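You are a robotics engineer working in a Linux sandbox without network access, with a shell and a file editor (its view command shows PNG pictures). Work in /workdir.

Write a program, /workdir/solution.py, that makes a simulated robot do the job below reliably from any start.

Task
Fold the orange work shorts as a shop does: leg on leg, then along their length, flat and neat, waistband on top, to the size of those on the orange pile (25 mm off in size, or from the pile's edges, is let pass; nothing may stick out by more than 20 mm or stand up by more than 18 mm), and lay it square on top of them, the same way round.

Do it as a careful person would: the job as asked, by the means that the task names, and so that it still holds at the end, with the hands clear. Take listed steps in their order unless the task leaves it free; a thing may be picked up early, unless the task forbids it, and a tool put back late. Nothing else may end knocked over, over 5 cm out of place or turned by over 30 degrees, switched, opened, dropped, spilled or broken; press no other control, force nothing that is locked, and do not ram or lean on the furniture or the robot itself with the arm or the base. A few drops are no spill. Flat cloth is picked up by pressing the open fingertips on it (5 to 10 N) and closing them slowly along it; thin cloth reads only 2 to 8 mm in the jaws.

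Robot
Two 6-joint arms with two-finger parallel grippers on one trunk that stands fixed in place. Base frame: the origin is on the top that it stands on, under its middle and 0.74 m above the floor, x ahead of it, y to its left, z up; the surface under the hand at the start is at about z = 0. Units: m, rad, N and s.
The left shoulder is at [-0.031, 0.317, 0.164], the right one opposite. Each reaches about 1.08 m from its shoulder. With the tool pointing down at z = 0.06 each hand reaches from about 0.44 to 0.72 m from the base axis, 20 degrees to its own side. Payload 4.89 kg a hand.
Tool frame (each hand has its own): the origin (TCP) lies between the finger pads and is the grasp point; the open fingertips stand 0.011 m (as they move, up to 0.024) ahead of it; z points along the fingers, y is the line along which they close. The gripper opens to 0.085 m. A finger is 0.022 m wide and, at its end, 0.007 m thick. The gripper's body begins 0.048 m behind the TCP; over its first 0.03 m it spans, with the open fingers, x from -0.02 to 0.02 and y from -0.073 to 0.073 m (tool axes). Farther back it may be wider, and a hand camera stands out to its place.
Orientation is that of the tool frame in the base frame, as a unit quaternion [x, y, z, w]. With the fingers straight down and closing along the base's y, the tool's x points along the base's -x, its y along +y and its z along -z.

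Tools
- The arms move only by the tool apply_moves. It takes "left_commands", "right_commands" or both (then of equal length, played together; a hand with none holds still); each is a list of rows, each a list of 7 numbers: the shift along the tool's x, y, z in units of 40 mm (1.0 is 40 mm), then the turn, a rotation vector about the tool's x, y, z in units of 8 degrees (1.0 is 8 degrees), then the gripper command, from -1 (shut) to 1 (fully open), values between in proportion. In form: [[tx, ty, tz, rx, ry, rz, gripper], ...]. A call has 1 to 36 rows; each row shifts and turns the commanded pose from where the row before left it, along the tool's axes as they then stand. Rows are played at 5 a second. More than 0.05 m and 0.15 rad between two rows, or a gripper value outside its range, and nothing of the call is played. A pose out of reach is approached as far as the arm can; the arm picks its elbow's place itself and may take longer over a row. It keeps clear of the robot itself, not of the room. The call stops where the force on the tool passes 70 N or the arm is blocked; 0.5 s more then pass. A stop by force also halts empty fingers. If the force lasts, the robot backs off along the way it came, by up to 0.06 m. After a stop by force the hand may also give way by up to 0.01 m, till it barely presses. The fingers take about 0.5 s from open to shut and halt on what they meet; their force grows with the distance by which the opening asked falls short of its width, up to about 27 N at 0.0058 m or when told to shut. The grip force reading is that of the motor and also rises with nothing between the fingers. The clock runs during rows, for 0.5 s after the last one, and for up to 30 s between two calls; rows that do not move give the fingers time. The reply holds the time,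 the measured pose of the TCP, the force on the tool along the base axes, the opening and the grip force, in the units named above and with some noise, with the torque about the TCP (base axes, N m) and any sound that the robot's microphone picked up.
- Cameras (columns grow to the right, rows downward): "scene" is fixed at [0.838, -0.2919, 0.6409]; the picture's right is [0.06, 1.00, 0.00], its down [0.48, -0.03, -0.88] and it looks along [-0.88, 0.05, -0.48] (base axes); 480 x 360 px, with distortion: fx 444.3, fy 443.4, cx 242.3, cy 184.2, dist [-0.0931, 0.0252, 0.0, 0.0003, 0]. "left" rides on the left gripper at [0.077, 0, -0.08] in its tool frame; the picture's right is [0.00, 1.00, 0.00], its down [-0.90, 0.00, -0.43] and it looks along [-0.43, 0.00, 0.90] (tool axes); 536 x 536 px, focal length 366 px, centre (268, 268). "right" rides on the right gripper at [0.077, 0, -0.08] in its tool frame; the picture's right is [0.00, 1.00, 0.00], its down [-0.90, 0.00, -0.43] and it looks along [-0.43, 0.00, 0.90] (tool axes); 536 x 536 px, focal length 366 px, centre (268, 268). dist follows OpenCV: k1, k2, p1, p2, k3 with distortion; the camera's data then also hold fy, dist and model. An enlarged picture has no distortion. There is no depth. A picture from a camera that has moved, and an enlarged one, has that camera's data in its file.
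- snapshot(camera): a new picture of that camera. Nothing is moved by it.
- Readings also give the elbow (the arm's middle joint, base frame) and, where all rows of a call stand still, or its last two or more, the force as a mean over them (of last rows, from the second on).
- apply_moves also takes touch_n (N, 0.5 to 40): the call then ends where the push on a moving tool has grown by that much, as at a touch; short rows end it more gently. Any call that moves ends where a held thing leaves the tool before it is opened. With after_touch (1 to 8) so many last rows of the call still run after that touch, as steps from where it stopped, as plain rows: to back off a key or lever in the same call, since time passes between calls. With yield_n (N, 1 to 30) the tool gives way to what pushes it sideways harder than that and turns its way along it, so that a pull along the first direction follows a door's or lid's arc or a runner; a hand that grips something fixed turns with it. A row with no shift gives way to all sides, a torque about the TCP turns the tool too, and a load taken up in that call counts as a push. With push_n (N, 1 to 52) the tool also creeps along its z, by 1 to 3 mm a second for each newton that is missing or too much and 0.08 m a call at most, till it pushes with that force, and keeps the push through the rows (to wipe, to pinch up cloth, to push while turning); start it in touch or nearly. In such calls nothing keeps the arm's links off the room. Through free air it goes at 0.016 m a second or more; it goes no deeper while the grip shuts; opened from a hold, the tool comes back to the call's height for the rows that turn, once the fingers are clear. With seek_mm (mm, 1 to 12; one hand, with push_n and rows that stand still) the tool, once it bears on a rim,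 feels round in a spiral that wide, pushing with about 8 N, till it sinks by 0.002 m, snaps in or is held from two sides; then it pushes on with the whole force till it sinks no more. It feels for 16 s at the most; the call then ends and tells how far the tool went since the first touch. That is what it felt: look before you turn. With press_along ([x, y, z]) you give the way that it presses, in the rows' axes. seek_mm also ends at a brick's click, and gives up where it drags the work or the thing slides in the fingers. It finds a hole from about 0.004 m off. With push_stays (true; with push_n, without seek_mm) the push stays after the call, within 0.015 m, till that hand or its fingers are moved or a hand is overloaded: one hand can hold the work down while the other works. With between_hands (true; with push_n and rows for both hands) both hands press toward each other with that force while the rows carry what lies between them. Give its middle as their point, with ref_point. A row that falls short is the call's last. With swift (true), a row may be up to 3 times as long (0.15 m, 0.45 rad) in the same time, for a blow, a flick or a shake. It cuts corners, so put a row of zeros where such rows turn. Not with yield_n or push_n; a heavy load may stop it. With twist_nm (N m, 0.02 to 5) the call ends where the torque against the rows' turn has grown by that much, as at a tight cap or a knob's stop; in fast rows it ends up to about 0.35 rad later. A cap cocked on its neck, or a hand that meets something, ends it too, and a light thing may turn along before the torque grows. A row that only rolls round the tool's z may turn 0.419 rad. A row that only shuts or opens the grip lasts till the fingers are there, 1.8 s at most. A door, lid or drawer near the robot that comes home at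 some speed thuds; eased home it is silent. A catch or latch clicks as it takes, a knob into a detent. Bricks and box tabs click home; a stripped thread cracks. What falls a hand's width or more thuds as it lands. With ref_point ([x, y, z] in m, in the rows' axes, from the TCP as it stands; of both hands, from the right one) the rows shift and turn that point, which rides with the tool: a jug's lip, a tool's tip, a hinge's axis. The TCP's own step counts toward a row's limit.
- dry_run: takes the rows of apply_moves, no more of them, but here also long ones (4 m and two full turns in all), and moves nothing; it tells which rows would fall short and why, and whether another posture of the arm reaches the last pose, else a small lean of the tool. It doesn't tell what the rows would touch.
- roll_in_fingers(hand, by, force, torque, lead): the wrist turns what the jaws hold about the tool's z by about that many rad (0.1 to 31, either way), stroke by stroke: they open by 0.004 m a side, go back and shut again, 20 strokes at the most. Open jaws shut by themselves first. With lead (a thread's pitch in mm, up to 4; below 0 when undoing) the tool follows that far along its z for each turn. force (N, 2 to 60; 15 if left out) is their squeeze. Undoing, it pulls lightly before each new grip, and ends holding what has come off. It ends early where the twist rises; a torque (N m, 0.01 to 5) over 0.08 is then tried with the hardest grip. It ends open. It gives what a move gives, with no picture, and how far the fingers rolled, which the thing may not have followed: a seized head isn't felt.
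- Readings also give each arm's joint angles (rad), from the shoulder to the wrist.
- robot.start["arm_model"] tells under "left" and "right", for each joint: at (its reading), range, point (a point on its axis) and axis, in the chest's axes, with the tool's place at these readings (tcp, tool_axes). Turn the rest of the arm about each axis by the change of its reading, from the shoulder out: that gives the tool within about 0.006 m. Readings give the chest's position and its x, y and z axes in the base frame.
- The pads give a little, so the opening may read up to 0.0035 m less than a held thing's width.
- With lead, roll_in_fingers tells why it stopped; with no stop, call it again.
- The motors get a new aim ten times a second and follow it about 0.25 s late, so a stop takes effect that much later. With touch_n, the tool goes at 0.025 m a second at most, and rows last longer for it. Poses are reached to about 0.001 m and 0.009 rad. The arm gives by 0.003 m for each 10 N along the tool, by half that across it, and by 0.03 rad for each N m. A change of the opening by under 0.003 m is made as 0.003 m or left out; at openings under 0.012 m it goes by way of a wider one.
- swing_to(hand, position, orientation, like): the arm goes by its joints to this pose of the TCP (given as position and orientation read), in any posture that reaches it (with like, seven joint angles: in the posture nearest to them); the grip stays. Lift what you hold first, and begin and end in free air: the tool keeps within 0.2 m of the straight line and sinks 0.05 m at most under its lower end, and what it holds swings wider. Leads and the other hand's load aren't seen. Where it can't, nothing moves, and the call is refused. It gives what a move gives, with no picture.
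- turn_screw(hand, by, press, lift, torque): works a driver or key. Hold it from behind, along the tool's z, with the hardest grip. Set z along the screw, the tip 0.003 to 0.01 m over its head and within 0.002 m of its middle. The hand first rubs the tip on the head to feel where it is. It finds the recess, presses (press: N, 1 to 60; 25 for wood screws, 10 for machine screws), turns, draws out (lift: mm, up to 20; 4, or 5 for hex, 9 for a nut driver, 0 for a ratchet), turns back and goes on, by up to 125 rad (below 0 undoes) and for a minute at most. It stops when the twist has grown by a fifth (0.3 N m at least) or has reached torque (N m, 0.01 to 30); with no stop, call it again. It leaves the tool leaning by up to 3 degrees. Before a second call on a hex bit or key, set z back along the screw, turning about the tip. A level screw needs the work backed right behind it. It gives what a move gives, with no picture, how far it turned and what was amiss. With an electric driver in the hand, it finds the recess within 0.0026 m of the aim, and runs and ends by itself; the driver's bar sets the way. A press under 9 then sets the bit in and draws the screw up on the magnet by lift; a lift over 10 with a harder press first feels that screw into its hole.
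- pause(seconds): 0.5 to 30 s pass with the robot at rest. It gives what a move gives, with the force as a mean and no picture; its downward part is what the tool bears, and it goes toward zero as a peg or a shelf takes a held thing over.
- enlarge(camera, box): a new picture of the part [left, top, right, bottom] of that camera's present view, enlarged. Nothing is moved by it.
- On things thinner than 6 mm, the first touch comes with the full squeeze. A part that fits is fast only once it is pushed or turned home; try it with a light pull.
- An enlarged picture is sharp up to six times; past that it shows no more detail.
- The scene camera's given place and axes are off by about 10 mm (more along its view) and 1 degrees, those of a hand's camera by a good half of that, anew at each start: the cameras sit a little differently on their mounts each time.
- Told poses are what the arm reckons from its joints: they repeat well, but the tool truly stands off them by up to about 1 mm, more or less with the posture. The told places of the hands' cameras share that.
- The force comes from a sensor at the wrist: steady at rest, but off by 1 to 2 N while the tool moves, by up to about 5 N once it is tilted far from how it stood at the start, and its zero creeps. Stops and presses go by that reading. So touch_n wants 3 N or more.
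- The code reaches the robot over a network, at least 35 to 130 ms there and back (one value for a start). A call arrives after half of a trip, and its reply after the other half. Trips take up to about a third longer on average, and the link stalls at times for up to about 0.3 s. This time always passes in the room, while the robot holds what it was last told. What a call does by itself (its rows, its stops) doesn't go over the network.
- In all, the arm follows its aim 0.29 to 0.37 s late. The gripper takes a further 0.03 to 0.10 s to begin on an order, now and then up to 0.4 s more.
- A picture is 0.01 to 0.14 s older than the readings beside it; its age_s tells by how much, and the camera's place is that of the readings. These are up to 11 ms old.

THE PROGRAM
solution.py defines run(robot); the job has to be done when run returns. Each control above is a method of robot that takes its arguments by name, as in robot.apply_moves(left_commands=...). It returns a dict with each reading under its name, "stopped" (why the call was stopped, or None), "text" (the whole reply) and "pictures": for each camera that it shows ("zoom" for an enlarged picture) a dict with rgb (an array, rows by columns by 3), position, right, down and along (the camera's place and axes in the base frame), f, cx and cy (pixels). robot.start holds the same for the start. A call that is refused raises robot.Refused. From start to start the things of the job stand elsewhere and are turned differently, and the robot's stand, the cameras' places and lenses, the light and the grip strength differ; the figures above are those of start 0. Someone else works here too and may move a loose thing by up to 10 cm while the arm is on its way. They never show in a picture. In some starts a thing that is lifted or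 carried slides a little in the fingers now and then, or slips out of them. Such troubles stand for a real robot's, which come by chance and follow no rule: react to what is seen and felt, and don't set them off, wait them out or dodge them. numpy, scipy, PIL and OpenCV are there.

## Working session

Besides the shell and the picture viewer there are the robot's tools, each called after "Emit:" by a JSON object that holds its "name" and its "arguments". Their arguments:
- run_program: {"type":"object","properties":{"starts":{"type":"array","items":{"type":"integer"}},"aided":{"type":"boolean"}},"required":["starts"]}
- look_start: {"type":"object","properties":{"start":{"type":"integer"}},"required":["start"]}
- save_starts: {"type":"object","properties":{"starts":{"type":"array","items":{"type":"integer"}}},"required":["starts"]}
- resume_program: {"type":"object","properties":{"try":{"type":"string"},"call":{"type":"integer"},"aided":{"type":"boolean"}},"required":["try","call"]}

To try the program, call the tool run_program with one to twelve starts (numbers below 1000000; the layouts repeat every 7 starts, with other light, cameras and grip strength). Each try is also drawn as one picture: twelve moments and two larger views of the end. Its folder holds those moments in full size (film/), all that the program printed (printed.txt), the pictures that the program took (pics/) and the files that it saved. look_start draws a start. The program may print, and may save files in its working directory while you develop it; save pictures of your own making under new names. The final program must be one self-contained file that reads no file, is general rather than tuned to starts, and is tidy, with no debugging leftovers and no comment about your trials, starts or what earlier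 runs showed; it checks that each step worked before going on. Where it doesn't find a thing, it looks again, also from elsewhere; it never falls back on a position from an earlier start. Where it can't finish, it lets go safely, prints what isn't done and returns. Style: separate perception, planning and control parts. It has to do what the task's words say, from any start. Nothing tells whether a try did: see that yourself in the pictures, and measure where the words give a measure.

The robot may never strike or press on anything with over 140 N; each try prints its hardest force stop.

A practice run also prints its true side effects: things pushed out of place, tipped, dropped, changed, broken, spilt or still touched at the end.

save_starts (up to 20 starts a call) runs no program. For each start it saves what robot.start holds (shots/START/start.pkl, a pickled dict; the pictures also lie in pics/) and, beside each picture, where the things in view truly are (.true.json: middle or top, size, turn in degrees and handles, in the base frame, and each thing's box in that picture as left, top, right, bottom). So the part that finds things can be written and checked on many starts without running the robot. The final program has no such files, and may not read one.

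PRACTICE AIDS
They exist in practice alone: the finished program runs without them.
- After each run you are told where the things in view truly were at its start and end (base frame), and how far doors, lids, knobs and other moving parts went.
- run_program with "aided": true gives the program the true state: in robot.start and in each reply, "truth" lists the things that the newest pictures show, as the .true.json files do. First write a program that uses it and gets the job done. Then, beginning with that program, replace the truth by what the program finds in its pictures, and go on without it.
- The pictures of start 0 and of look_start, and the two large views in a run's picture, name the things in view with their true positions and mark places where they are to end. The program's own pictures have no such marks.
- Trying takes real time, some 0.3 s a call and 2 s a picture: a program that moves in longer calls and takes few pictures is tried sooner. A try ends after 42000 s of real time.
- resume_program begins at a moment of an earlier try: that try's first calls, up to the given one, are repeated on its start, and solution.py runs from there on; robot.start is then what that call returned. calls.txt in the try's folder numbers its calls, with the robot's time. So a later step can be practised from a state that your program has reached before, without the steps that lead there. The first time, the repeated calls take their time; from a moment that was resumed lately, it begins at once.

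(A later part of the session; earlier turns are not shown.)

Emit:
{"name": "run_program", "arguments": {"starts": [12,13,14,15,16,17,18,19,20,21,22,23], "aided": true}}

```text
start 12: the program ran to its end; ended at 54 s after 42 calls; force stops 0; side effects: none; picture: runs/006_start12/film.png
truly, at the start (base frame, m): orange work shorts middle [0.077, -0.173, 0.03], its own corners (two of the hem, then the upper outer ends) [[0.02, -0.175, 0.001], [0.109, -0.068, 0.002], [0.053, -0.143, 0.029], [0.187, -0.122, 0.002]], the middle of its top edge [0.156, -0.108, 0.002], 22% lying open
truly, at the end (base frame, m): orange work shorts middle [0.339, -0.012, 0.009], its own corners (two of the hem, then the upper outer ends) [[0.512, -0.213, 0.002], [0.575, 0.229, 0.004], [0.107, 0.168, 0.01], [0.149, -0.188, 0.02]], the middle of its top edge [0.119, -0.021, 0.005], 78% lying open
.1, -1.7] gap 0.0027 | r [0.3552, -0.3129, 0.449] F[1.7, 1.4, 3.9] gap 0.0853 
[24] see right    truth hem [[0.344, 0.3, 0.028], [0.412, 0.193, 0.198]] waist [[0.353, 0.208, 0.67], [0.305, 0.094, 0.362]] neck [0.293, 0.152, 0.534] open 0.13 top 0.682
corner [0.305 0.094 0.362] radial 0.118 turn 6
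[25] t=29.3 real=70.2 | l [0.3308, 0.2, 0.6707] F[0.5, 0.0, -1.7] gap 0.0027 | r [0.3021, -0.0151, 0.44] F[2.2, 2.0, 3.9] gap 0.0751 
[26] see right    truth hem [[0.307, 0.285, 0.024], [0.401, 0.238, 0.195]] waist [[0.353, 0.208, 0.67], [0.324, 0.092, 0.361]] neck [0.302, 0.147, 0.535] open 0.13 top 0.681
[27] t=41.7 real=302.9 | l [0.3308, 0.1999, 0.6706] F[0.5, 0.0, -2.0] gap 0.0027 | r [0.3237, 0.1068, 0.3755] F[1.7, 1.3, 4.1] gap 0.0031 
[28] see right    truth hem [[0.296, 0.277, 0.023], [0.386, 0.213, 0.192]] waist [[0.353, 0.208, 0.67], [0.336, 0.106, 0.363]] neck [0.317, 0.143, 0.534] open 0.11 top 0.681
[29] t=44.5 real=72.4 | l [0.4003, 0.1688, 0.58] F[0.2, -3.4, -0.1] gap 0.0027 | r [0.3998, -0.1699, 0.5793] F[-0.3, 3.9, -1.6] gap 0.0031 
[30] see scene    truth hem [[0.372, -0.195, 0.115], [0.4, 0.189, 0.096]] waist [[0.402, 0.192, 0.58], [0.411, -0.182, 0.575]] neck [0.402, -0.007, 0.594] open 0.12 top 0.599
[31] see left    truth hem [[0.373, -0.193, 0.115], [0.395, 0.191, 0.096]] waist [[0.402, 0.192, 0.58], [0.411, -0.182, 0.575]] neck [0.402, -0.007, 0.594] open 0.13 top 0.599
[32] see right    truth hem [[0.373, -0.194, 0.115], [0.391, 0.199, 0.097]] waist [[0.402, 0.192, 0.58], [0.411, -0.182, 0.575]] neck [0.402, -0.007, 0.594] open 0.12 top 0.599
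[33] t=48.8 real=97.6 | l [0.2041, 0.1758, 0.0825] F[-0.1, -9.5, -0.4] gap 0.0027 | r [0.1993, -0.1723, 0.0782] F[0.7, 7.8, 1.1] gap 0.0031 
[34] see scene    truth hem [[0.512, -0.213, 0.002], [0.576, 0.229, 0.004]] waist [[0.205, 0.198, 0.085], [0.208, -0.184, 0.082]] neck [0.196, -0.002, 0.095] open 0.65 top 0.096
[35] t=51.0 real=43.2 | l [0.2047, 0.1742, 0.0839] F[0.3, 0.7, 0.0] gap 0.0401 | r [0.1998, -0.1715, 0.0786] F[1.0, -2.1, 1.1] gap 0.0401 
[36] t=51.9 real=17.0 | l [0.1961, 0.1758, 0.0818] F[0.6, 0.2, -0.2] gap 0.0401 | r [0.1915, -0.1724, 0.0774] F[0.9, -1.8, 0.8] gap 0.0401 
[37] t=54.0 real=35.3 | l [0.3648, 0.0015, 0.5142] F[0.6, 0.0, 1.3] gap 0.0401 | r [0.3786, -0.5016, 0.3597] F[-0.2, 0.4, -0.2] gap 0.0401 
[38] see left    truth hem [[0.512, -0.213, 0.002], [0.575, 0.229, 0.004]] waist [[0.107, 0.168, 0.01], [0.149, -0.188, 0.02]] neck [0.119, -0.021, 0.005] open 0.78 top 0.056

start 13: the program ran to its end; ended at 61 s after 52 calls; force stops 0; side effects: none; picture: runs/006_start13/film.png
truly, at the start (base frame, m): orange work shorts middle [0.077, -0.173, 0.03], its own corners (two of the hem, then the upper outer ends) [[0.02, -0.175, 0.001], [0.109, -0.068, 0.002], [0.053, -0.143, 0.029], [0.187, -0.122, 0.002]], the middle of its top edge [0.156, -0.108, 0.002], 22% lying open; folded orange shorts middle [0.076, -0.68, 0.024], turned -88.0 degrees
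truly, at the end (base frame, m): orange work shorts middle [0.313, -0.063, 0.012], its own corners (two of the hem, then the upper outer ends) [[0.526, -0.21, 0.002], [0.251, -0.251, 0.012], [0.192, 0.191, 0.002], [0.153, -0.136, 0.01]], the middle of its top edge [0.197, 0.036, 0.002], 45% lying open
t=34.0 real=31.0 | l [0.3309, 0.2, 0.6704] F[-0.3, 0.2, -1.9] gap 0.0028 | r [0.3545, -0.3131, 0.4483] F[-0.8, -0.5, -0.1] gap 0.0852 
[34] see right    truth hem [[0.353, 0.311, 0.03], [0.389, 0.203, 0.19]] waist [[0.337, 0.18, 0.669], [0.36, 0.135, 0.354]] neck [0.312, 0.175, 0.529] open 0.11 top 0.68
[35] t=36.5 real=46.4 | l [0.3308, 0.2012, 0.67] F[0.2, -0.2, -2.0] gap 0.0028 | r [0.3552, 0.0233, 0.4329] F[-1.2, -0.4, 1.2] gap 0.0752 
[36] see right    truth hem [[0.376, 0.296, 0.029], [0.369, 0.171, 0.19]] waist [[0.337, 0.181, 0.669], [0.323, 0.129, 0.353]] neck [0.296, 0.182, 0.527] open 0.11 top 0.68
[37] t=45.3 real=251.2 | l [0.3308, 0.2007, 0.6704] F[0.4, -1.1, -2.4] gap 0.0028 | r [0.3173, 0.1428, 0.367] F[-1.4, -0.5, 1.1] gap 0.0044 
[38] see right    truth hem [[0.372, 0.303, 0.03], [0.332, 0.162, 0.189]] waist [[0.337, 0.181, 0.669], [0.319, 0.124, 0.344]] neck [0.304, 0.181, 0.527] open 0.1 top 0.68
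[39] t=49.8 real=119.4 | l [0.4002, 0.1642, 0.5799] F[0.2, -22.0, 0.4] gap 0.0032 | r [0.4007, -0.1653, 0.5799] F[-0.2, 22.0, -3.2] gap 0.0044 
[40] see scene    truth hem [[0.351, -0.215, 0.115], [0.407, -0.292, 0.451]] waist [[0.4, 0.177, 0.571], [0.405, -0.185, 0.587]] neck [0.389, 0.012, 0.568] open 0.12 top 0.59
[41] see left    truth hem [[0.356, -0.228, 0.115], [0.406, -0.292, 0.452]] waist [[0.4, 0.177, 0.571], [0.405, -0.185, 0.587]] neck [0.389, 0.012, 0.567] open 0.12 top 0.59
[42] see right    truth hem [[0.363, -0.235, 0.115], [0.407, -0.293, 0.452]] waist [[0.4, 0.177, 0.571], [0.405, -0.185, 0.587]] neck [0.389, 0.012, 0.567] open 0.12 top 0.59
[43] t=54.4 real=180.7 | l [0.2077, 0.1809, 0.0924] F[2.3, -41.4, -1.9] gap 0.0028 | r [0.2091, -0.1742, 0.0901] F[1.2, 42.7, 0.5] gap 0.0044 
[44] see scene    truth hem [[0.526, -0.21, 0.002], [0.252, -0.248, 0.013]] waist [[0.214, 0.187, 0.08], [0.205, -0.189, 0.098]] neck [0.203, 0.009, 0.072] open 0.38 top 0.119
[45] t=57.3 real=66.3 | l [0.2066, 0.1749, 0.0957] F[2.0, 1.2, -2.1] gap 0.04 | r [0.2123, -0.1674, 0.094] F[-0.3, 0.6, 0.5] gap 0.0404 
[46] t=58.3 real=6.1 | l [0.2046, 0.1766, 0.0939] F[2.0, 0.1, -1.0] gap 0.04 | r [0.1916, -0.1827, 0.084] F[0.9, 1.1, 0.2] gap 0.0404 
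[47] t=60.6 real=5.2 | l [0.3615, -0.0021, 0.5133] F[-2.0, 0.1, 0.3] gap 0.04 | r [0.38, -0.5007, 0.3583] F[0.3, -0.3, 0.2] gap 0.0404 
[48] see left    truth hem [[0.526, -0.21, 0.002], [0.251, -0.251, 0.012]] waist [[0.192, 0.191, 0.002], [0.153, -0.136, 0.01]] neck [0.197, 0.036, 0.002] open 0.45 top 0.059

start 14: the program ran to its end; ended at 57 s after 36 calls; force stops 1, the hardest at 137 N; side effects: none; picture: runs/006_start14/film.png
truly, at the start (base frame, m): orange work shorts middle [0.077, -0.173, 0.03], its own corners (two of the hem, then the upper outer ends) [[0.02, -0.175, 0.001], [0.109, -0.068, 0.002], [0.053, -0.143, 0.029], [0.187, -0.122, 0.002]], the middle of its top edge [0.156, -0.108, 0.002], 22% lying open; folded orange shorts middle [0.207, -0.688, 0.024], turned -84.0 degrees; folded orange shorts middle [0.19, -0.699, 0.008], turned -86.0 degrees
truly, at the end (base frame, m): orange work shorts middle [0.33, -0.139, 0.027], its own corners (two of the hem, then the upper outer ends) [[0.241, -0.181, 0.001], [0.335, -0.148, 0.001], [0.4, 0.035, 0.002], [0.403, -0.136, 0.01]], the middle of its top edge [0.357, -0.136, 0.031], 21% lying open; folded orange shorts middle [0.207, -0.688, 0.024], turned -84.0 degrees; folded orange shorts middle [0.19, -0.699, 0.008], turned -86.0 degrees
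 hem [[0.241, -0.181, 0.001], [0.334, -0.153, 0.001]] waist [[0.412, -0.001, 0.002], [0.401, -0.155, 0.01]] neck [0.348, -0.172, 0.027] open 0.2 top 0.113
[22] t=43.0 real=30.4 | l [0.3303, 0.2005, 0.6699] F[-0.5, -0.2, 0.0] gap 0.0 | r [0.4053, -0.1359, 0.0633] F[1.1, -3.5, 5.7] gap 0.0751 
[23] see right    truth hem [[0.241, -0.181, 0.001], [0.334, -0.153, 0.001]] waist [[0.413, 0.0, 0.002], [0.401, -0.155, 0.01]] neck [0.353, -0.17, 0.026] open 0.2 top 0.09
[24] t=44.5 real=59.2 | l [0.3299, 0.2005, 0.6702] F[-0.4, 0.3, -0.3] gap 0.0 | r [0.4091, -0.0641, 0.0338] F[0.8, -5.0, 8.9] gap 0.0756 stopped in row 5 (right hand): the force on the tool passed its limit at 137 N (the readings are from after the stop); the commanded pose is now the measured one
[25] see right    truth hem [[0.241, -0.181, 0.001], [0.335, -0.148, 0.001]] waist [[0.401, 0.032, 0.002], [0.403, -0.135, 0.009]] neck [0.356, -0.134, 0.028] open 0.2 top 0.086
[26] t=47.9 real=93.5 | l [0.4001, 0.1702, 0.5798] F[-0.7, 0.0, 0.2] gap 0.0 | r [0.3996, -0.1791, 0.5787] F[0.2, -0.5, 0.9] gap 0.0 
[27] see scene    truth hem [[0.241, -0.181, 0.001], [0.335, -0.148, 0.001]] waist [[0.4, 0.035, 0.002], [0.403, -0.136, 0.01]] neck [0.357, -0.136, 0.031] open 0.21 top 0.088
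[28] see left    truth hem [[0.241, -0.181, 0.001], [0.335, -0.148, 0.001]] waist [[0.4, 0.035, 0.002], [0.403, -0.136, 0.01]] neck [0.357, -0.136, 0.031] open 0.21 top 0.088
[29] see right    truth hem [[0.241, -0.181, 0.001], [0.335, -0.148, 0.001]] waist [[0.4, 0.035, 0.002], [0.403, -0.136, 0.01]] neck [0.357, -0.136, 0.031] open 0.21 top 0.088
[30] t=52.4 real=32.9 | l [0.1981, 0.1738, 0.0774] F[-0.1, 0.1, -0.5] gap 0.0 | r [0.199, -0.176, 0.0805] F[0.7, 0.4, -0.2] gap 0.0 
[31] see scene    truth hem [[0.241, -0.181, 0.001], [0.335, -0.148, 0.001]] waist [[0.4, 0.035, 0.002], [0.403, -0.136, 0.01]] neck [0.357, -0.136, 0.031] open 0.21 top 0.088
[32] t=53.5 real=23.1 | l [0.1982, 0.1737, 0.0775] F[-0.1, -0.1, -0.2] gap 0.04 | r [0.1993, -0.176, 0.0804] F[0.5, 0.6, -0.6] gap 0.04 
[33] t=54.4 real=11.8 | l [0.1972, 0.1729, 0.0772] F[0.0, -0.2, -0.3] gap 0.04 | r [0.1969, -0.1757, 0.0806] F[1.0, 0.5, -1.2] gap 0.04 
[34] t=56.7 real=12.5 | l [0.3626, 0.0003, 0.5144] F[-0.3, -0.1, 0.5] gap 0.04 | r [0.3797, -0.5003, 0.3599] F[-0.1, -0.2, 0.7] gap 0.04 
[35] see left    truth hem [[0.241, -0.181, 0.001], [0.335, -0.148, 0.001]] waist [[0.4, 0.035, 0.002], [0.403, -0.136, 0.01]] neck [0.357, -0.136, 0.031] open 0.21 top 0.088

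start 15: the simulator could not run this start; take another

start 16: the program ran to its end; ended at 45 s after 42 calls; force stops 1, the hardest at 70 N; side effects: none; picture: runs/006_start16/film.png
truly, at the start (base frame, m): orange work shorts middle [0.077, -0.173, 0.03], its own corners (two of the hem, then the upper outer ends) [[0.02, -0.175, 0.001], [0.109, -0.068, 0.002], [0.053, -0.143, 0.029], [0.187, -0.122, 0.002]], the middle of its top edge [0.156, -0.108, 0.002], 22% lying open
truly, at the end (base frame, m): orange work shorts middle [0.352, -0.142, 0.02], its own corners (two of the hem, then the upper outer ends) [[0.359, 0.031, 0.002], [0.379, 0.094, 0.011], [0.253, -0.3, 0.046], [0.516, -0.276, 0.003]], the middle of its top edge [0.342, -0.299, 0.024], 36% lying open
ght    truth hem [[0.359, 0.031, 0.002], [0.379, 0.094, 0.011]] waist [[0.253, -0.3, 0.046], [0.516, -0.276, 0.003]] neck [0.342, -0.299, 0.024] open 0.36 top 0.079
[25] t=30.7 real=6.6 | l [0.3305, 0.0904, 0.6108] F[-0.3, 0.6, -0.4] gap 0.0 | r [0.4971, -0.3942, 0.0647] F[2.4, 1.2, 0.2] gap 0.0751 
[26] see right    truth hem [[0.359, 0.031, 0.002], [0.379, 0.094, 0.011]] waist [[0.253, -0.3, 0.046], [0.516, -0.276, 0.003]] neck [0.342, -0.299, 0.024] open 0.36 top 0.079
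[27] t=32.0 real=5.1 | l [0.3304, 0.0904, 0.6108] F[-0.1, 0.8, -0.5] gap 0.0 | r [0.4973, -0.3459, 0.0399] F[2.7, 1.4, -0.9] gap 0.0751 stopped in row 4 (right hand): the force on the tool passed its limit at 70 N (the readings are from after the stop); the commanded pose is now the measured one
[28] see right    truth hem [[0.359, 0.031, 0.002], [0.379, 0.094, 0.011]] waist [[0.253, -0.3, 0.046], [0.516, -0.276, 0.003]] neck [0.342, -0.299, 0.024] open 0.36 top 0.079
[29] t=35.6 real=16.6 | l [0.4001, 0.1693, 0.5796] F[-0.2, 0.2, -0.3] gap 0.0 | r [0.4002, -0.17, 0.5797] F[-0.3, -0.3, 0.2] gap 0.0 
[30] see scene    truth hem [[0.359, 0.031, 0.002], [0.379, 0.094, 0.011]] waist [[0.253, -0.3, 0.046], [0.516, -0.276, 0.003]] neck [0.342, -0.299, 0.024] open 0.36 top 0.079
[31] see left    truth hem [[0.359, 0.031, 0.002], [0.379, 0.094, 0.011]] waist [[0.253, -0.3, 0.046], [0.516, -0.276, 0.003]] neck [0.342, -0.299, 0.024] open 0.36 top 0.079
[32] see right    truth hem [[0.359, 0.031, 0.002], [0.379, 0.094, 0.011]] waist [[0.253, -0.3, 0.046], [0.516, -0.276, 0.003]] neck [0.342, -0.299, 0.024] open 0.36 top 0.079
[33] t=39.8 real=22.6 | l [0.2003, 0.1755, 0.0785] F[0.4, 0.4, 0.5] gap 0.0 | r [0.201, -0.1783, 0.0806] F[2.4, -1.1, 1.0] gap 0.0 
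[34] see scene    truth hem [[0.359, 0.031, 0.002], [0.379, 0.094, 0.011]] waist [[0.253, -0.3, 0.046], [0.516, -0.276, 0.003]] neck [0.342, -0.299, 0.024] open 0.36 top 0.079
[35] t=41.3 real=5.9 | l [0.2006, 0.1753, 0.0786] F[0.2, 0.2, 0.6] gap 0.04 | r [0.2014, -0.1782, 0.0808] F[2.7, -1.1, 1.0] gap 0.04 
[36] t=42.1 real=3.8 | l [0.2006, 0.1753, 0.0787] F[0.3, 0.3, 0.3] gap 0.04 | r [0.2014, -0.1782, 0.0808] F[2.7, -1.2, 1.1] gap 0.04 
[37] t=44.4 real=7.9 | l [0.3648, -0.0001, 0.5139] F[-0.5, 0.7, -1.1] gap 0.04 | r [0.3818, -0.4987, 0.3609] F[-0.4, -0.2, 0.6] gap 0.04 
[38] see left    truth hem [[0.359, 0.031, 0.002], [0.379, 0.094, 0.011]] waist [[0.253, -0.3, 0.046], [0.516, -0.276, 0.003]] neck [0.342, -0.299, 0.024] open 0.36 top 0.079

start 17: the program ran to its end; ended at 44 s after 47 calls; force stops 0; side effects: none; picture: runs/006_start17/film.png
truly, at the start (base frame, m): orange work shorts middle [0.077, -0.173, 0.03], its own corners (two of the hem, then the upper outer ends) [[0.02, -0.175, 0.001], [0.109, -0.068, 0.002], [0.053, -0.143, 0.029], [0.187, -0.122, 0.002]], the middle of its top edge [0.156, -0.108, 0.002], 22% lying open
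truly, at the end (base frame, m): orange work shorts middle [0.077, -0.173, 0.03], its own corners (two of the hem, then the upper outer ends) [[0.02, -0.175, 0.001], [0.109, -0.068, 0.002], [0.053, -0.143, 0.029], [0.187, -0.122, 0.002]], the middle of its top edge [0.156, -0.108, 0.002], 22% lying open
al=10.5 | l [0.3293, 0.0447, 0.5721] F[0.3, 0.4, -0.1] gap 0.0 | r [0.3359, -0.2077, 0.4772] F[0.5, 0.1, -0.4] gap 0.0853 
[32] see right    truth hem [[0.02, -0.175, 0.001], [0.109, -0.068, 0.002]] waist [[0.053, -0.143, 0.029], [0.187, -0.122, 0.002]] neck [0.156, -0.108, 0.002] open 0.22 top 0.094
[33] t=37.4 real=6.4 | l [0.3293, 0.0448, 0.5721] F[0.4, 0.2, 0.3] gap 0.0 | r [0.3309, -0.2108, 0.469] F[-0.3, -0.3, -0.3] gap 0.0752 
[34] see right    truth hem [[0.02, -0.175, 0.001], [0.109, -0.068, 0.002]] waist [[0.053, -0.143, 0.029], [0.187, -0.122, 0.002]] neck [0.156, -0.108, 0.002] open 0.22 top 0.094
[35] t=38.4 real=4.0 | l [0.3293, 0.0447, 0.5721] F[0.3, 0.0, 0.1] gap 0.0 | r [0.3274, -0.2117, 0.4638] F[-0.1, 0.0, -0.4] gap 0.0752 
[36] see right    truth hem [[0.02, -0.175, 0.001], [0.109, -0.068, 0.002]] waist [[0.053, -0.143, 0.029], [0.187, -0.122, 0.002]] neck [0.156, -0.108, 0.002] open 0.22 top 0.094
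[37] t=39.4 real=4.5 | l [0.3312, 0.051, 0.5744] F[-0.3, -0.2, 0.2] gap 0.0 | r [0.3279, -0.2118, 0.4636] F[-0.2, 0.1, -0.1] gap 0.0 
[38] see scene    truth hem [[0.02, -0.175, 0.001], [0.109, -0.068, 0.002]] waist [[0.053, -0.143, 0.029], [0.187, -0.122, 0.002]] neck [0.156, -0.108, 0.002] open 0.22 top 0.094
[39] see left    truth hem [[0.02, -0.175, 0.001], [0.109, -0.068, 0.002]] waist [[0.053, -0.143, 0.029], [0.187, -0.122, 0.002]] neck [0.156, -0.108, 0.002] open 0.22 top 0.094
[40] see right    truth hem [[0.02, -0.175, 0.001], [0.109, -0.068, 0.002]] waist [[0.053, -0.143, 0.029], [0.187, -0.122, 0.002]] neck [0.156, -0.108, 0.002] open 0.22 top 0.094
[41] t=40.8 real=6.5 | l [0.3409, 0.0584, 0.573] F[-0.6, -0.5, 0.0] gap 0.0 | r [0.3305, -0.2134, 0.4645] F[0.0, -0.1, -0.3] gap 0.0 
[42] see scene    truth hem [[0.02, -0.175, 0.001], [0.109, -0.068, 0.002]] waist [[0.053, -0.143, 0.029], [0.187, -0.122, 0.002]] neck [0.156, -0.108, 0.002] open 0.22 top 0.094
[43] t=42.0 real=3.9 | l [0.341, 0.0583, 0.5729] F[-0.7, -0.4, 0.4] gap 0.04 | r [0.3306, -0.2134, 0.4645] F[-0.1, -0.2, -0.3] gap 0.04 
[44] t=42.9 real=3.3 | l [0.3307, 0.063, 0.5513] F[0.2, -0.2, 0.0] gap 0.04 | r [0.3288, -0.2155, 0.4615] F[0.4, -0.1, -0.5] gap 0.04 
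[45] t=43.7 real=3.5 | l [0.3288, 0.0715, 0.5422] F[0.4, -0.4, 0.0] gap 0.04 | r [0.3285, -0.2163, 0.4603] F[0.4, 0.0, -0.3] gap 0.04 
[46] see left    truth hem [[0.02, -0.175, 0.001], [0.109, -0.068, 0.002]] waist [[0.053, -0.143, 0.029], [0.187, -0.122, 0.002]] neck [0.156, -0.108, 0.002] open 0.22 top 0.094

start 18: the program ran to its end; ended at 52 s after 41 calls; force stops 0; side effects: none; picture: runs/006_start18/film.png
truly, at the start (base frame, m): orange work shorts middle [0.077, -0.173, 0.03], its own corners (two of the hem, then the upper outer ends) [[0.02, -0.175, 0.001], [0.109, -0.068, 0.002], [0.053, -0.143, 0.029], [0.187, -0.122, 0.002]], the middle of its top edge [0.156, -0.108, 0.002], 22% lying open; folded orange shorts middle [0.206, -0.673, 0.024], turned -77.0 degrees; folded orange shorts middle [0.192, -0.682, 0.008], turned -79.0 degrees
truly, at the end (base frame, m): orange work shorts middle [0.35, -0.018, 0.012], its own corners (two of the hem, then the upper outer ends) [[0.534, -0.206, 0.001], [0.501, 0.116, 0.001], [0.185, 0.189, 0.003], [0.131, -0.139, 0.004]], the middle of its top edge [0.184, 0.041, 0.003], 63% lying open; folded orange shorts middle [0.206, -0.673, 0.024], turned -77.0 degrees; folded orange shorts middle [0.192, -0.682, 0.008], turned -79.0 degrees
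5.7 | l [0.3309, 0.1998, 0.6712] F[-0.2, 0.3, -2.6] gap 0.0031 | r [0.3538, -0.3126, 0.448] F[-0.7, 0.1, 0.6] gap 0.0852 
[23] see right    truth hem [[0.393, 0.149, 0.024], [0.326, 0.117, 0.196]] waist [[0.319, 0.189, 0.669], [0.238, 0.186, 0.349]] neck [0.288, 0.213, 0.522] open 0.1 top 0.679
[24] t=34.0 real=60.5 | l [0.3308, 0.1999, 0.6706] F[-0.2, 0.2, -2.6] gap 0.0031 | r [0.2434, 0.0735, 0.4267] F[-0.5, -0.1, 0.3] gap 0.0751 
[25] see right    truth hem [[0.424, 0.21, 0.022], [0.372, 0.121, 0.195]] waist [[0.319, 0.189, 0.668], [0.283, 0.139, 0.343]] neck [0.301, 0.185, 0.52] open 0.11 top 0.678
[26] t=37.2 real=59.8 | l [0.3307, 0.1996, 0.6709] F[-0.1, 0.5, -2.4] gap 0.0031 | r [0.2897, 0.1505, 0.3573] F[-1.3, -0.1, 0.4] gap 0.0029 
[27] see right    truth hem [[0.425, 0.197, 0.023], [0.365, 0.12, 0.194]] waist [[0.319, 0.189, 0.669], [0.289, 0.149, 0.342]] neck [0.299, 0.19, 0.519] open 0.11 top 0.679
[28] t=40.8 real=111.2 | l [0.4006, 0.1673, 0.58] F[-0.2, -11.3, -0.2] gap 0.0031 | r [0.3986, -0.1666, 0.5805] F[0.2, 12.1, -1.9] gap 0.0029 
[29] see scene    truth hem [[0.36, -0.24, 0.1], [0.461, 0.102, 0.165]] waist [[0.402, 0.182, 0.576], [0.397, -0.181, 0.574]] neck [0.394, 0.019, 0.563] open 0.13 top 0.587
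[30] see left    truth hem [[0.364, -0.239, 0.1], [0.47, 0.108, 0.166]] waist [[0.402, 0.182, 0.576], [0.397, -0.181, 0.574]] neck [0.394, 0.019, 0.563] open 0.13 top 0.587
[31] see right    truth hem [[0.37, -0.239, 0.099], [0.475, 0.114, 0.166]] waist [[0.402, 0.182, 0.576], [0.397, -0.181, 0.574]] neck [0.394, 0.019, 0.563] open 0.13 top 0.587
[32] t=45.1 real=146.6 | l [0.2009, 0.1767, 0.0863] F[0.4, -23.1, -1.5] gap 0.0031 | r [0.2064, -0.176, 0.0842] F[0.1, 23.5, -0.6] gap 0.0029 
[33] see scene    truth hem [[0.534, -0.206, 0.001], [0.501, 0.116, 0.001]] waist [[0.204, 0.192, 0.082], [0.209, -0.19, 0.078]] neck [0.203, 0.013, 0.07] open 0.57 top 0.1
[34] t=48.0 real=60.1 | l [0.2009, 0.1718, 0.0894] F[0.4, -0.1, -1.0] gap 0.0401 | r [0.2057, -0.1725, 0.085] F[0.4, 0.5, -0.7] gap 0.0401 
[35] t=49.0 real=4.9 | l [0.1867, 0.1792, 0.0824] F[0.1, -0.4, -0.7] gap 0.0401 | r [0.1941, -0.1781, 0.0817] F[0.8, 0.3, -0.8] gap 0.0401 
[36] t=51.2 real=8.3 | l [0.3624, -0.0008, 0.5147] F[0.1, 0.5, 1.1] gap 0.0401 | r [0.3801, -0.4998, 0.3606] F[0.0, 0.3, -0.2] gap 0.0401 
[37] see left    truth hem [[0.534, -0.206, 0.001], [0.501, 0.116, 0.001]] waist [[0.185, 0.189, 0.003], [0.131, -0.139, 0.004]] neck [0.184, 0.041, 0.003] open 0.63 top 0.052

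start 19: the program ran to its end; ended at 59 s after 41 calls; force stops 0; side effects: none; picture: runs/006_start19/film.png
truly, at the start (base frame, m): orange work shorts middle [0.077, -0.173, 0.03], its own corners (two of the hem, then the upper outer ends) [[0.02, -0.175, 0.001], [0.109, -0.068, 0.002], [0.053, -0.143, 0.029], [0.187, -0.122, 0.002]], the middle of its top edge [0.156, -0.108, 0.002], 22% lying open; folded orange shorts middle [0.132, -0.688, 0.024], turned -77.0 degrees; folded orange shorts middle [0.117, -0.696, 0.008], turned -79.0 degrees
truly, at the end (base frame, m): orange work shorts middle [0.351, -0.023, 0.013], its own corners (two of the hem, then the upper outer ends) [[0.534, -0.218, 0.002], [0.52, 0.104, 0.002], [0.146, 0.153, 0.002], [0.149, -0.157, 0.005]], the middle of its top edge [0.182, 0.012, 0.002], 59% lying open
0032 | r [0.3548, -0.313, 0.4487] F[-1.7, -2.5, -0.4] gap 0.0851 
[23] see right    truth hem [[0.404, 0.293, 0.025], [0.373, 0.136, 0.194]] waist [[0.329, 0.181, 0.667], [0.343, 0.151, 0.344]] neck [0.307, 0.185, 0.523] open 0.12 top 0.679
corner [0.343 0.151 0.344] radial 0.078 turn -10
[24] t=31.9 real=50.6 | l [0.3293, 0.2006, 0.6707] F[-0.3, 0.3, -3.1] gap 0.0032 | r [0.3389, 0.0392, 0.422] F[-1.3, -3.5, -0.7] gap 0.0752 
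[25] see right    truth hem [[0.416, 0.261, 0.024], [0.341, 0.122, 0.195]] waist [[0.329, 0.181, 0.667], [0.316, 0.147, 0.344]] neck [0.296, 0.192, 0.523] open 0.11 top 0.679
[26] t=44.3 real=315.6 | l [0.3294, 0.2007, 0.6703] F[0.1, 0.5, -2.8] gap 0.0032 | r [0.3128, 0.159, 0.3589] F[-1.4, -3.4, -0.7] gap 0.0028 
[27] see right    truth hem [[0.414, 0.272, 0.024], [0.343, 0.148, 0.193]] waist [[0.329, 0.181, 0.667], [0.314, 0.168, 0.339]] neck [0.306, 0.19, 0.52] open 0.11 top 0.678
[28] t=48.6 real=92.3 | l [0.4012, 0.1682, 0.5803] F[-0.2, -8.4, -0.9] gap 0.0032 | r [0.3997, -0.1667, 0.5811] F[-0.2, 9.6, -1.8] gap 0.0028 
[29] see scene    truth hem [[0.385, -0.253, 0.101], [0.437, 0.099, 0.17]] waist [[0.401, 0.185, 0.576], [0.401, -0.179, 0.565]] neck [0.396, 0.013, 0.564] open 0.11 top 0.585
[30] see left    truth hem [[0.388, -0.251, 0.101], [0.44, 0.095, 0.171]] waist [[0.401, 0.185, 0.576], [0.401, -0.179, 0.565]] neck [0.396, 0.013, 0.564] open 0.11 top 0.585
[31] see right    truth hem [[0.39, -0.25, 0.101], [0.445, 0.091, 0.171]] waist [[0.401, 0.185, 0.576], [0.401, -0.179, 0.565]] neck [0.396, 0.013, 0.564] open 0.12 top 0.585
[32] t=53.0 real=146.9 | l [0.2007, 0.1756, 0.0834] F[1.2, -10.2, -1.2] gap 0.0032 | r [0.2036, -0.1768, 0.0834] F[0.7, 11.2, 0.5] gap 0.0028 
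[33] see scene    truth hem [[0.534, -0.218, 0.002], [0.52, 0.103, 0.002]] waist [[0.203, 0.192, 0.078], [0.211, -0.189, 0.069]] neck [0.205, 0.008, 0.069] open 0.55 top 0.095
[34] t=55.2 real=57.7 | l [0.2003, 0.1745, 0.0848] F[0.2, 0.8, -1.3] gap 0.0399 | r [0.2043, -0.1752, 0.0846] F[0.4, 0.0, 0.5] gap 0.0395 
[35] t=56.2 real=8.9 | l [0.1883, 0.1769, 0.0807] F[0.4, 1.0, -1.3] gap 0.0399 | r [0.1945, -0.1774, 0.0823] F[1.0, -0.1, 0.7] gap 0.0395 
[36] t=58.4 real=7.5 | l [0.3616, 0.0007, 0.5153] F[-0.8, -0.3, 0.9] gap 0.0399 | r [0.378, -0.5002, 0.3609] F[-0.5, 0.6, 0.5] gap 0.0395 
[37] see left    truth hem [[0.534, -0.218, 0.002], [0.52, 0.104, 0.002]] waist [[0.146, 0.153, 0.002], [0.149, -0.157, 0.005]] neck [0.182, 0.012, 0.002] open 0.59 top 0.047

start 20: the program ran to its end; ended at 64 s after 39 calls; force stops 0; side effects: none; picture: runs/006_start20/film.png
truly, at the start (base frame, m): orange work shorts middle [0.077, -0.173, 0.03], its own corners (two of the hem, then the upper outer ends) [[0.02, -0.175, 0.001], [0.109, -0.068, 0.002], [0.053, -0.143, 0.029], [0.187, -0.122, 0.002]], the middle of its top edge [0.156, -0.108, 0.002], 22% lying open
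truly, at the end (base frame, m): orange work shorts middle [0.283, -0.1, 0.012], its own corners (two of the hem, then the upper outer ends) [[0.252, -0.264, 0.02], [0.545, -0.206, 0.014], [0.162, -0.18, 0.016], [0.18, 0.187, 0.007]], the middle of its top edge [0.188, 0.012, 0.007], 41% lying open
] gap 0.0029 | r [0.3546, -0.3155, 0.4486] F[0.5, -2.4, 1.7] gap 0.0851 
[21] see right    truth hem [[0.388, 0.204, 0.184], [0.299, 0.261, 0.001]] waist [[0.335, 0.136, 0.276], [0.322, 0.187, 0.657]] neck [0.348, 0.177, 0.469] open 0.11 top 0.657
corner [0.335 0.136 0.276] radial 0.064 turn -12
[22] t=41.1 real=49.6 | l [0.3301, 0.1999, 0.6714] F[-0.3, 0.1, -1.8] gap 0.0029 | r [0.3344, 0.0246, 0.3538] F[0.6, -2.9, 1.2] gap 0.0752 
[23] see right    truth hem [[0.394, 0.169, 0.185], [0.299, 0.264, 0.002]] waist [[0.319, 0.131, 0.279], [0.322, 0.188, 0.657]] neck [0.343, 0.167, 0.472] open 0.12 top 0.657
[24] t=49.4 real=179.3 | l [0.3301, 0.1998, 0.6713] F[-0.5, -0.1, -2.2] gap 0.0029 | r [0.3209, 0.1439, 0.294] F[0.7, -2.9, 1.9] gap 0.0065 
[25] see right    truth hem [[0.349, 0.181, 0.182], [0.297, 0.265, 0.002]] waist [[0.321, 0.134, 0.277], [0.321, 0.187, 0.657]] neck [0.331, 0.171, 0.471] open 0.09 top 0.657
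[26] t=53.2 real=93.5 | l [0.4006, 0.1686, 0.5808] F[-1.0, -3.9, 1.3] gap 0.0029 | r [0.3991, -0.1698, 0.5791] F[0.4, 4.3, -2.7] gap 0.0065 
[27] see scene    truth hem [[0.431, -0.243, 0.482], [0.399, -0.206, 0.099]] waist [[0.4, -0.189, 0.581], [0.402, 0.185, 0.566]] neck [0.384, 0.003, 0.543] open 0.14 top 0.609
[28] see left    truth hem [[0.431, -0.243, 0.482], [0.4, -0.208, 0.1]] waist [[0.4, -0.189, 0.581], [0.402, 0.185, 0.566]] neck [0.383, 0.003, 0.544] open 0.14 top 0.609
[29] see right    truth hem [[0.43, -0.243, 0.482], [0.399, -0.204, 0.099]] waist [[0.4, -0.189, 0.581], [0.402, 0.185, 0.566]] neck [0.384, 0.003, 0.543] open 0.14 top 0.609
[30] t=57.8 real=153.4 | l [0.1997, 0.1772, 0.0814] F[-0.2, -7.6, 1.5] gap 0.0032 | r [0.1997, -0.1741, 0.0806] F[1.8, 8.9, -0.5] gap 0.0065 
[31] see scene    truth hem [[0.258, -0.257, 0.018], [0.545, -0.206, 0.014]] waist [[0.198, -0.191, 0.083], [0.208, 0.193, 0.067]] neck [0.199, 0.004, 0.05] open 0.35 top 0.107
[32] t=60.2 real=63.4 | l [0.2, 0.1762, 0.0824] F[0.3, 0.3, 0.4] gap 0.0401 | r [0.2001, -0.1735, 0.0804] F[1.0, 0.6, 0.8] gap 0.0405 
[33] t=61.1 real=18.5 | l [0.1866, 0.1786, 0.0789] F[-0.1, 0.1, -0.2] gap 0.0401 | r [0.1948, -0.1739, 0.0802] F[1.7, 0.5, 0.9] gap 0.0405 
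[34] t=63.4 real=30.1 | l [0.3627, 0.0004, 0.5148] F[-0.7, -0.5, -0.4] gap 0.0401 | r [0.3817, -0.4993, 0.3589] F[0.7, 0.0, 0.0] gap 0.0405 
[35] see left    truth hem [[0.252, -0.264, 0.02], [0.545, -0.206, 0.014]] waist [[0.162, -0.18, 0.016], [0.18, 0.187, 0.007]] neck [0.188, 0.012, 0.007] open 0.41 top 0.058

start 21: the program ran to its end; ended at 60 s after 41 calls; force stops 0; side effects: none; picture: runs/006_start21/film.png
truly, at the start (base frame, m): orange work shorts middle [0.077, -0.173, 0.03], its own corners (two of the hem, then the upper outer ends) [[0.02, -0.175, 0.001], [0.109, -0.068, 0.002], [0.053, -0.143, 0.029], [0.187, -0.122, 0.002]], the middle of its top edge [0.156, -0.108, 0.002], 22% lying open; folded orange shorts middle [0.207, -0.688, 0.024], turned -84.0 degrees; folded orange shorts middle [0.19, -0.699, 0.008], turned -86.0 degrees
truly, at the end (base frame, m): orange work shorts middle [0.358, -0.009, 0.011], its own corners (two of the hem, then the upper outer ends) [[0.512, -0.227, 0.001], [0.505, 0.049, 0.002], [0.173, 0.198, 0.005], [0.133, -0.134, 0.011]], the middle of its top edge [0.176, 0.054, 0.003], 61% lying open; folded orange shorts middle [0.207, -0.688, 0.024], turned -84.0 degrees; folded orange shorts middle [0.19, -0.699, 0.008], turned -86.0 degrees
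 r [0.3548, -0.3137, 0.4487] F[-0.8, 0.8, -0.4] gap 0.0848 
[23] see right    truth hem [[0.366, 0.283, 0.017], [0.431, 0.157, 0.201]] waist [[0.331, 0.182, 0.672], [0.367, 0.127, 0.346]] neck [0.334, 0.172, 0.521] open 0.12 top 0.677
corner [0.367 0.127 0.346] radial 0.097 turn -19
[24] t=32.2 real=81.1 | l [0.3312, 0.2003, 0.6709] F[-0.1, -0.1, -2.3] gap 0.0032 | r [0.3632, 0.0164, 0.4234] F[-0.9, 0.7, -0.3] gap 0.0756 
[25] see right    truth hem [[0.397, 0.253, 0.017], [0.409, 0.146, 0.197]] waist [[0.331, 0.183, 0.672], [0.324, 0.12, 0.349]] neck [0.311, 0.175, 0.521] open 0.11 top 0.678
[26] t=44.6 real=321.7 | l [0.3312, 0.2001, 0.6709] F[-0.3, -0.2, -2.4] gap 0.0032 | r [0.3208, 0.1334, 0.3636] F[-1.0, 0.6, -0.2] gap 0.0032 
[27] see right    truth hem [[0.393, 0.242, 0.017], [0.402, 0.157, 0.194]] waist [[0.331, 0.182, 0.672], [0.322, 0.132, 0.338]] neck [0.308, 0.18, 0.52] open 0.09 top 0.678
[28] t=48.9 real=119.0 | l [0.4, 0.1672, 0.5797] F[-0.2, -10.8, -0.8] gap 0.0032 | r [0.4019, -0.1668, 0.5798] F[-0.7, 10.7, -1.9] gap 0.0036 
[29] see scene    truth hem [[0.366, -0.214, 0.092], [0.456, 0.045, 0.174]] waist [[0.401, 0.185, 0.579], [0.402, -0.184, 0.57]] neck [0.397, 0.017, 0.562] open 0.12 top 0.586
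[30] see left    truth hem [[0.366, -0.216, 0.092], [0.455, 0.042, 0.175]] waist [[0.401, 0.184, 0.579], [0.402, -0.184, 0.57]] neck [0.397, 0.017, 0.562] open 0.12 top 0.586
[31] see right    truth hem [[0.366, -0.219, 0.093], [0.453, 0.042, 0.174]] waist [[0.401, 0.184, 0.579], [0.402, -0.184, 0.57]] neck [0.397, 0.017, 0.562] open 0.12 top 0.586
[32] t=53.4 real=106.1 | l [0.2028, 0.18, 0.0856] F[-0.4, -9.4, 0.6] gap 0.0032 | r [0.2039, -0.1798, 0.0861] F[0.4, 9.1, -0.5] gap 0.0032 
[33] see scene    truth hem [[0.513, -0.227, 0.001], [0.505, 0.049, 0.002]] waist [[0.204, 0.198, 0.085], [0.209, -0.177, 0.075]] neck [0.207, 0.025, 0.067] open 0.55 top 0.09
[34] t=55.8 real=70.7 | l [0.2029, 0.1791, 0.0871] F[-0.7, -0.5, 0.6] gap 0.0404 | r [0.2046, -0.1781, 0.0871] F[0.1, -0.3, -0.5] gap 0.0404 
[35] t=56.7 real=12.7 | l [0.1936, 0.1799, 0.0842] F[-0.4, -0.6, 0.7] gap 0.04 | r [0.1946, -0.1801, 0.084] F[0.5, -0.2, -0.3] gap 0.0404 
[36] t=58.9 real=10.1 | l [0.3622, 0.0001, 0.5148] F[-0.5, -0.7, -0.4] gap 0.04 | r [0.3771, -0.5013, 0.3607] F[-0.5, 0.3, -0.1] gap 0.0404 
[37] see left    truth hem [[0.512, -0.227, 0.001], [0.505, 0.049, 0.002]] waist [[0.173, 0.198, 0.005], [0.133, -0.134, 0.011]] neck [0.176, 0.054, 0.003] open 0.61 top 0.055

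start 22: the program ran to its end; ended at 50 s after 39 calls; force stops 0; side effects: none; picture: runs/006_start22/film.png
truly, at the start (base frame, m): orange work shorts middle [0.077, -0.173, 0.03], its own corners (two of the hem, then the upper outer ends) [[0.02, -0.175, 0.001], [0.109, -0.068, 0.002], [0.053, -0.143, 0.029], [0.187, -0.122, 0.002]], the middle of its top edge [0.156, -0.108, 0.002], 22% lying open
truly, at the end (base frame, m): orange work shorts middle [0.345, -0.074, 0.01], its own corners (two of the hem, then the upper outer ends) [[0.561, -0.186, 0.001], [0.493, 0.016, 0.001], [0.07, -0.067, 0.013], [0.274, -0.311, 0.011]], the middle of its top edge [0.18, -0.159, 0.001], 59% lying open
eal=35.1 | l [0.3295, 0.2006, 0.6702] F[0.2, -0.2, -2.5] gap 0.0026 | r [0.3545, -0.3124, 0.4487] F[2.1, 1.8, -2.5] gap 0.0851 
[21] see right    truth hem [[0.374, 0.296, 0.04], [0.354, 0.172, 0.208]] waist [[0.324, 0.184, 0.677], [0.298, 0.113, 0.37]] neck [0.3, 0.19, 0.533] open 0.12 top 0.691
[22] t=30.8 real=57.7 | l [0.3295, 0.2005, 0.6706] F[0.1, 0.0, -2.3] gap 0.0026 | r [0.297, 0.0055, 0.446] F[1.4, 0.8, -2.5] gap 0.0752 
[23] see right    truth hem [[0.39, 0.282, 0.04], [0.348, 0.168, 0.209]] waist [[0.324, 0.184, 0.677], [0.286, 0.115, 0.371]] neck [0.297, 0.192, 0.533] open 0.11 top 0.692
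[24] t=34.8 real=113.3 | l [0.3294, 0.2004, 0.6706] F[0.3, -0.1, -2.6] gap 0.0026 | r [0.2864, 0.1325, 0.3857] F[2.1, 0.6, -2.5] gap 0.002 
[25] see right    truth hem [[0.39, 0.284, 0.041], [0.355, 0.178, 0.208]] waist [[0.324, 0.183, 0.677], [0.297, 0.128, 0.362]] neck [0.298, 0.196, 0.532] open 0.11 top 0.692
[26] t=38.9 real=94.5 | l [0.4004, 0.1672, 0.5797] F[-0.3, -9.0, -1.2] gap 0.0026 | r [0.4015, -0.1687, 0.5793] F[0.0, 9.1, -1.6] gap 0.002 
[27] see scene    truth hem [[0.401, -0.225, 0.09], [0.452, -0.003, 0.193]] waist [[0.401, 0.182, 0.587], [0.411, -0.181, 0.57]] neck [0.396, 0.007, 0.568] open 0.12 top 0.599
[28] see left    truth hem [[0.404, -0.226, 0.09], [0.46, -0.004, 0.193]] waist [[0.401, 0.182, 0.587], [0.411, -0.181, 0.57]] neck [0.396, 0.007, 0.568] open 0.12 top 0.599
[29] see right    truth hem [[0.407, -0.226, 0.09], [0.454, -0.001, 0.193]] waist [[0.401, 0.182, 0.587], [0.411, -0.181, 0.57]] neck [0.396, 0.007, 0.568] open 0.11 top 0.599
[30] t=43.3 real=158.7 | l [0.2002, 0.1761, 0.0829] F[0.4, -11.2, -0.5] gap 0.0026 | r [0.2039, -0.1757, 0.0842] F[-1.1, 9.6, 0.4] gap 0.002 
[31] see scene    truth hem [[0.556, -0.189, 0.002], [0.491, 0.013, 0.002]] waist [[0.198, 0.191, 0.09], [0.216, -0.188, 0.081]] neck [0.2, 0.001, 0.074] open 0.55 top 0.111
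[32] t=45.5 real=67.6 | l [0.2003, 0.1747, 0.0842] F[0.4, -0.8, 0.0] gap 0.0396 | r [0.2057, -0.1733, 0.0858] F[-0.6, 0.2, 0.0] gap 0.0399 
[33] t=46.4 real=21.6 | l [0.1933, 0.1758, 0.0824] F[1.0, -0.6, 0.1] gap 0.0396 | r [0.1939, -0.1769, 0.0817] F[0.3, 0.6, 1.0] gap 0.0399 
[34] t=49.5 real=46.3 | l [0.3629, 0.0008, 0.5141] F[0.2, 2.1, 0.5] gap 0.0396 | r [0.3766, -0.4996, 0.3621] F[-0.4, 0.1, -0.5] gap 0.0399 
[35] see left    truth hem [[0.561, -0.186, 0.001], [0.493, 0.016, 0.001]] waist [[0.07, -0.067, 0.013], [0.274, -0.311, 0.011]] neck [0.18, -0.159, 0.001] open 0.59 top 0.048

start 23: the program ran to its end; ended at 45 s after 42 calls; force stops 0; side effects: none; picture: runs/006_start23/film.png
truly, at the start (base frame, m): orange work shorts middle [0.077, -0.173, 0.03], its own corners (two of the hem, then the upper outer ends) [[0.02, -0.175, 0.001], [0.109, -0.068, 0.002], [0.053, -0.143, 0.029], [0.187, -0.122, 0.002]], the middle of its top edge [0.156, -0.108, 0.002], 22% lying open
truly, at the end (base frame, m): orange work shorts middle [0.077, -0.173, 0.03], its own corners (two of the hem, then the upper outer ends) [[0.02, -0.175, 0.001], [0.109, -0.068, 0.002], [0.053, -0.143, 0.029], [0.187, -0.121, 0.002]], the middle of its top edge [0.156, -0.108, 0.002], 22% lying open
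real=10.1 | l [0.3302, 0.0447, 0.5727] F[0.2, 0.0, 0.2] gap 0.0 | r [0.3357, -0.2061, 0.4767] F[-0.3, -0.2, -0.5] gap 0.0851 
[27] see right    truth hem [[0.02, -0.175, 0.001], [0.109, -0.068, 0.002]] waist [[0.053, -0.143, 0.029], [0.187, -0.121, 0.002]] neck [0.156, -0.108, 0.002] open 0.22 top 0.094
[28] t=37.2 real=6.6 | l [0.3302, 0.0447, 0.5727] F[0.1, 0.0, 0.1] gap 0.0 | r [0.3311, -0.2091, 0.4689] F[-0.2, 0.3, -0.3] gap 0.0752 
[29] see right    truth hem [[0.02, -0.175, 0.001], [0.109, -0.068, 0.002]] waist [[0.053, -0.143, 0.029], [0.187, -0.121, 0.002]] neck [0.156, -0.108, 0.002] open 0.22 top 0.094
[30] t=38.2 real=3.9 | l [0.3302, 0.0447, 0.5727] F[0.2, -0.1, 0.1] gap 0.0 | r [0.328, -0.2104, 0.4637] F[0.5, -0.8, 0.4] gap 0.0752 
[31] see right    truth hem [[0.02, -0.175, 0.001], [0.109, -0.068, 0.002]] waist [[0.053, -0.143, 0.029], [0.187, -0.121, 0.002]] neck [0.156, -0.108, 0.002] open 0.22 top 0.094
[32] t=39.9 real=7.7 | l [0.3314, 0.0509, 0.5746] F[0.3, -1.0, 0.1] gap 0.0 | r [0.3281, -0.2103, 0.4635] F[0.1, -0.3, 0.8] gap 0.0 
[33] see scene    truth hem [[0.02, -0.175, 0.001], [0.109, -0.068, 0.002]] waist [[0.053, -0.143, 0.029], [0.187, -0.121, 0.002]] neck [0.156, -0.108, 0.002] open 0.22 top 0.094
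[34] see left    truth hem [[0.02, -0.175, 0.001], [0.109, -0.068, 0.002]] waist [[0.053, -0.143, 0.029], [0.187, -0.121, 0.002]] neck [0.156, -0.108, 0.002] open 0.22 top 0.094
[35] see right    truth hem [[0.02, -0.175, 0.001], [0.109, -0.068, 0.002]] waist [[0.053, -0.143, 0.029], [0.187, -0.121, 0.002]] neck [0.156, -0.108, 0.002] open 0.22 top 0.094
[36] t=41.4 real=7.7 | l [0.3414, 0.0577, 0.573] F[0.9, 0.0, 0.2] gap 0.0 | r [0.3307, -0.2121, 0.4644] F[-0.6, -0.2, 0.0] gap 0.0 
[37] see scene    truth hem [[0.02, -0.175, 0.001], [0.109, -0.068, 0.002]] waist [[0.053, -0.143, 0.029], [0.187, -0.121, 0.002]] neck [0.156, -0.108, 0.002] open 0.22 top 0.094
[38] t=42.8 real=5.4 | l [0.3412, 0.0577, 0.5731] F[0.9, 0.0, 0.2] gap 0.04 | r [0.3307, -0.2121, 0.4644] F[-0.4, -0.2, -0.2] gap 0.04 
[39] t=43.8 real=4.1 | l [0.3311, 0.0631, 0.5517] F[0.5, -0.6, 1.1] gap 0.04 | r [0.3287, -0.2137, 0.4606] F[-0.4, 0.0, -0.9] gap 0.04 
[40] t=44.7 real=4.0 | l [0.3293, 0.0714, 0.5421] F[0.6, 0.0, 0.9] gap 0.04 | r [0.3287, -0.2152, 0.4607] F[-0.2, -0.8, -0.4] gap 0.04 
[41] see left    truth hem [[0.02, -0.175, 0.001], [0.109, -0.068, 0.002]] waist [[0.053, -0.143, 0.029], [0.187, -0.121, 0.002]] neck [0.156, -0.108, 0.002] open 0.22 top 0.094
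```

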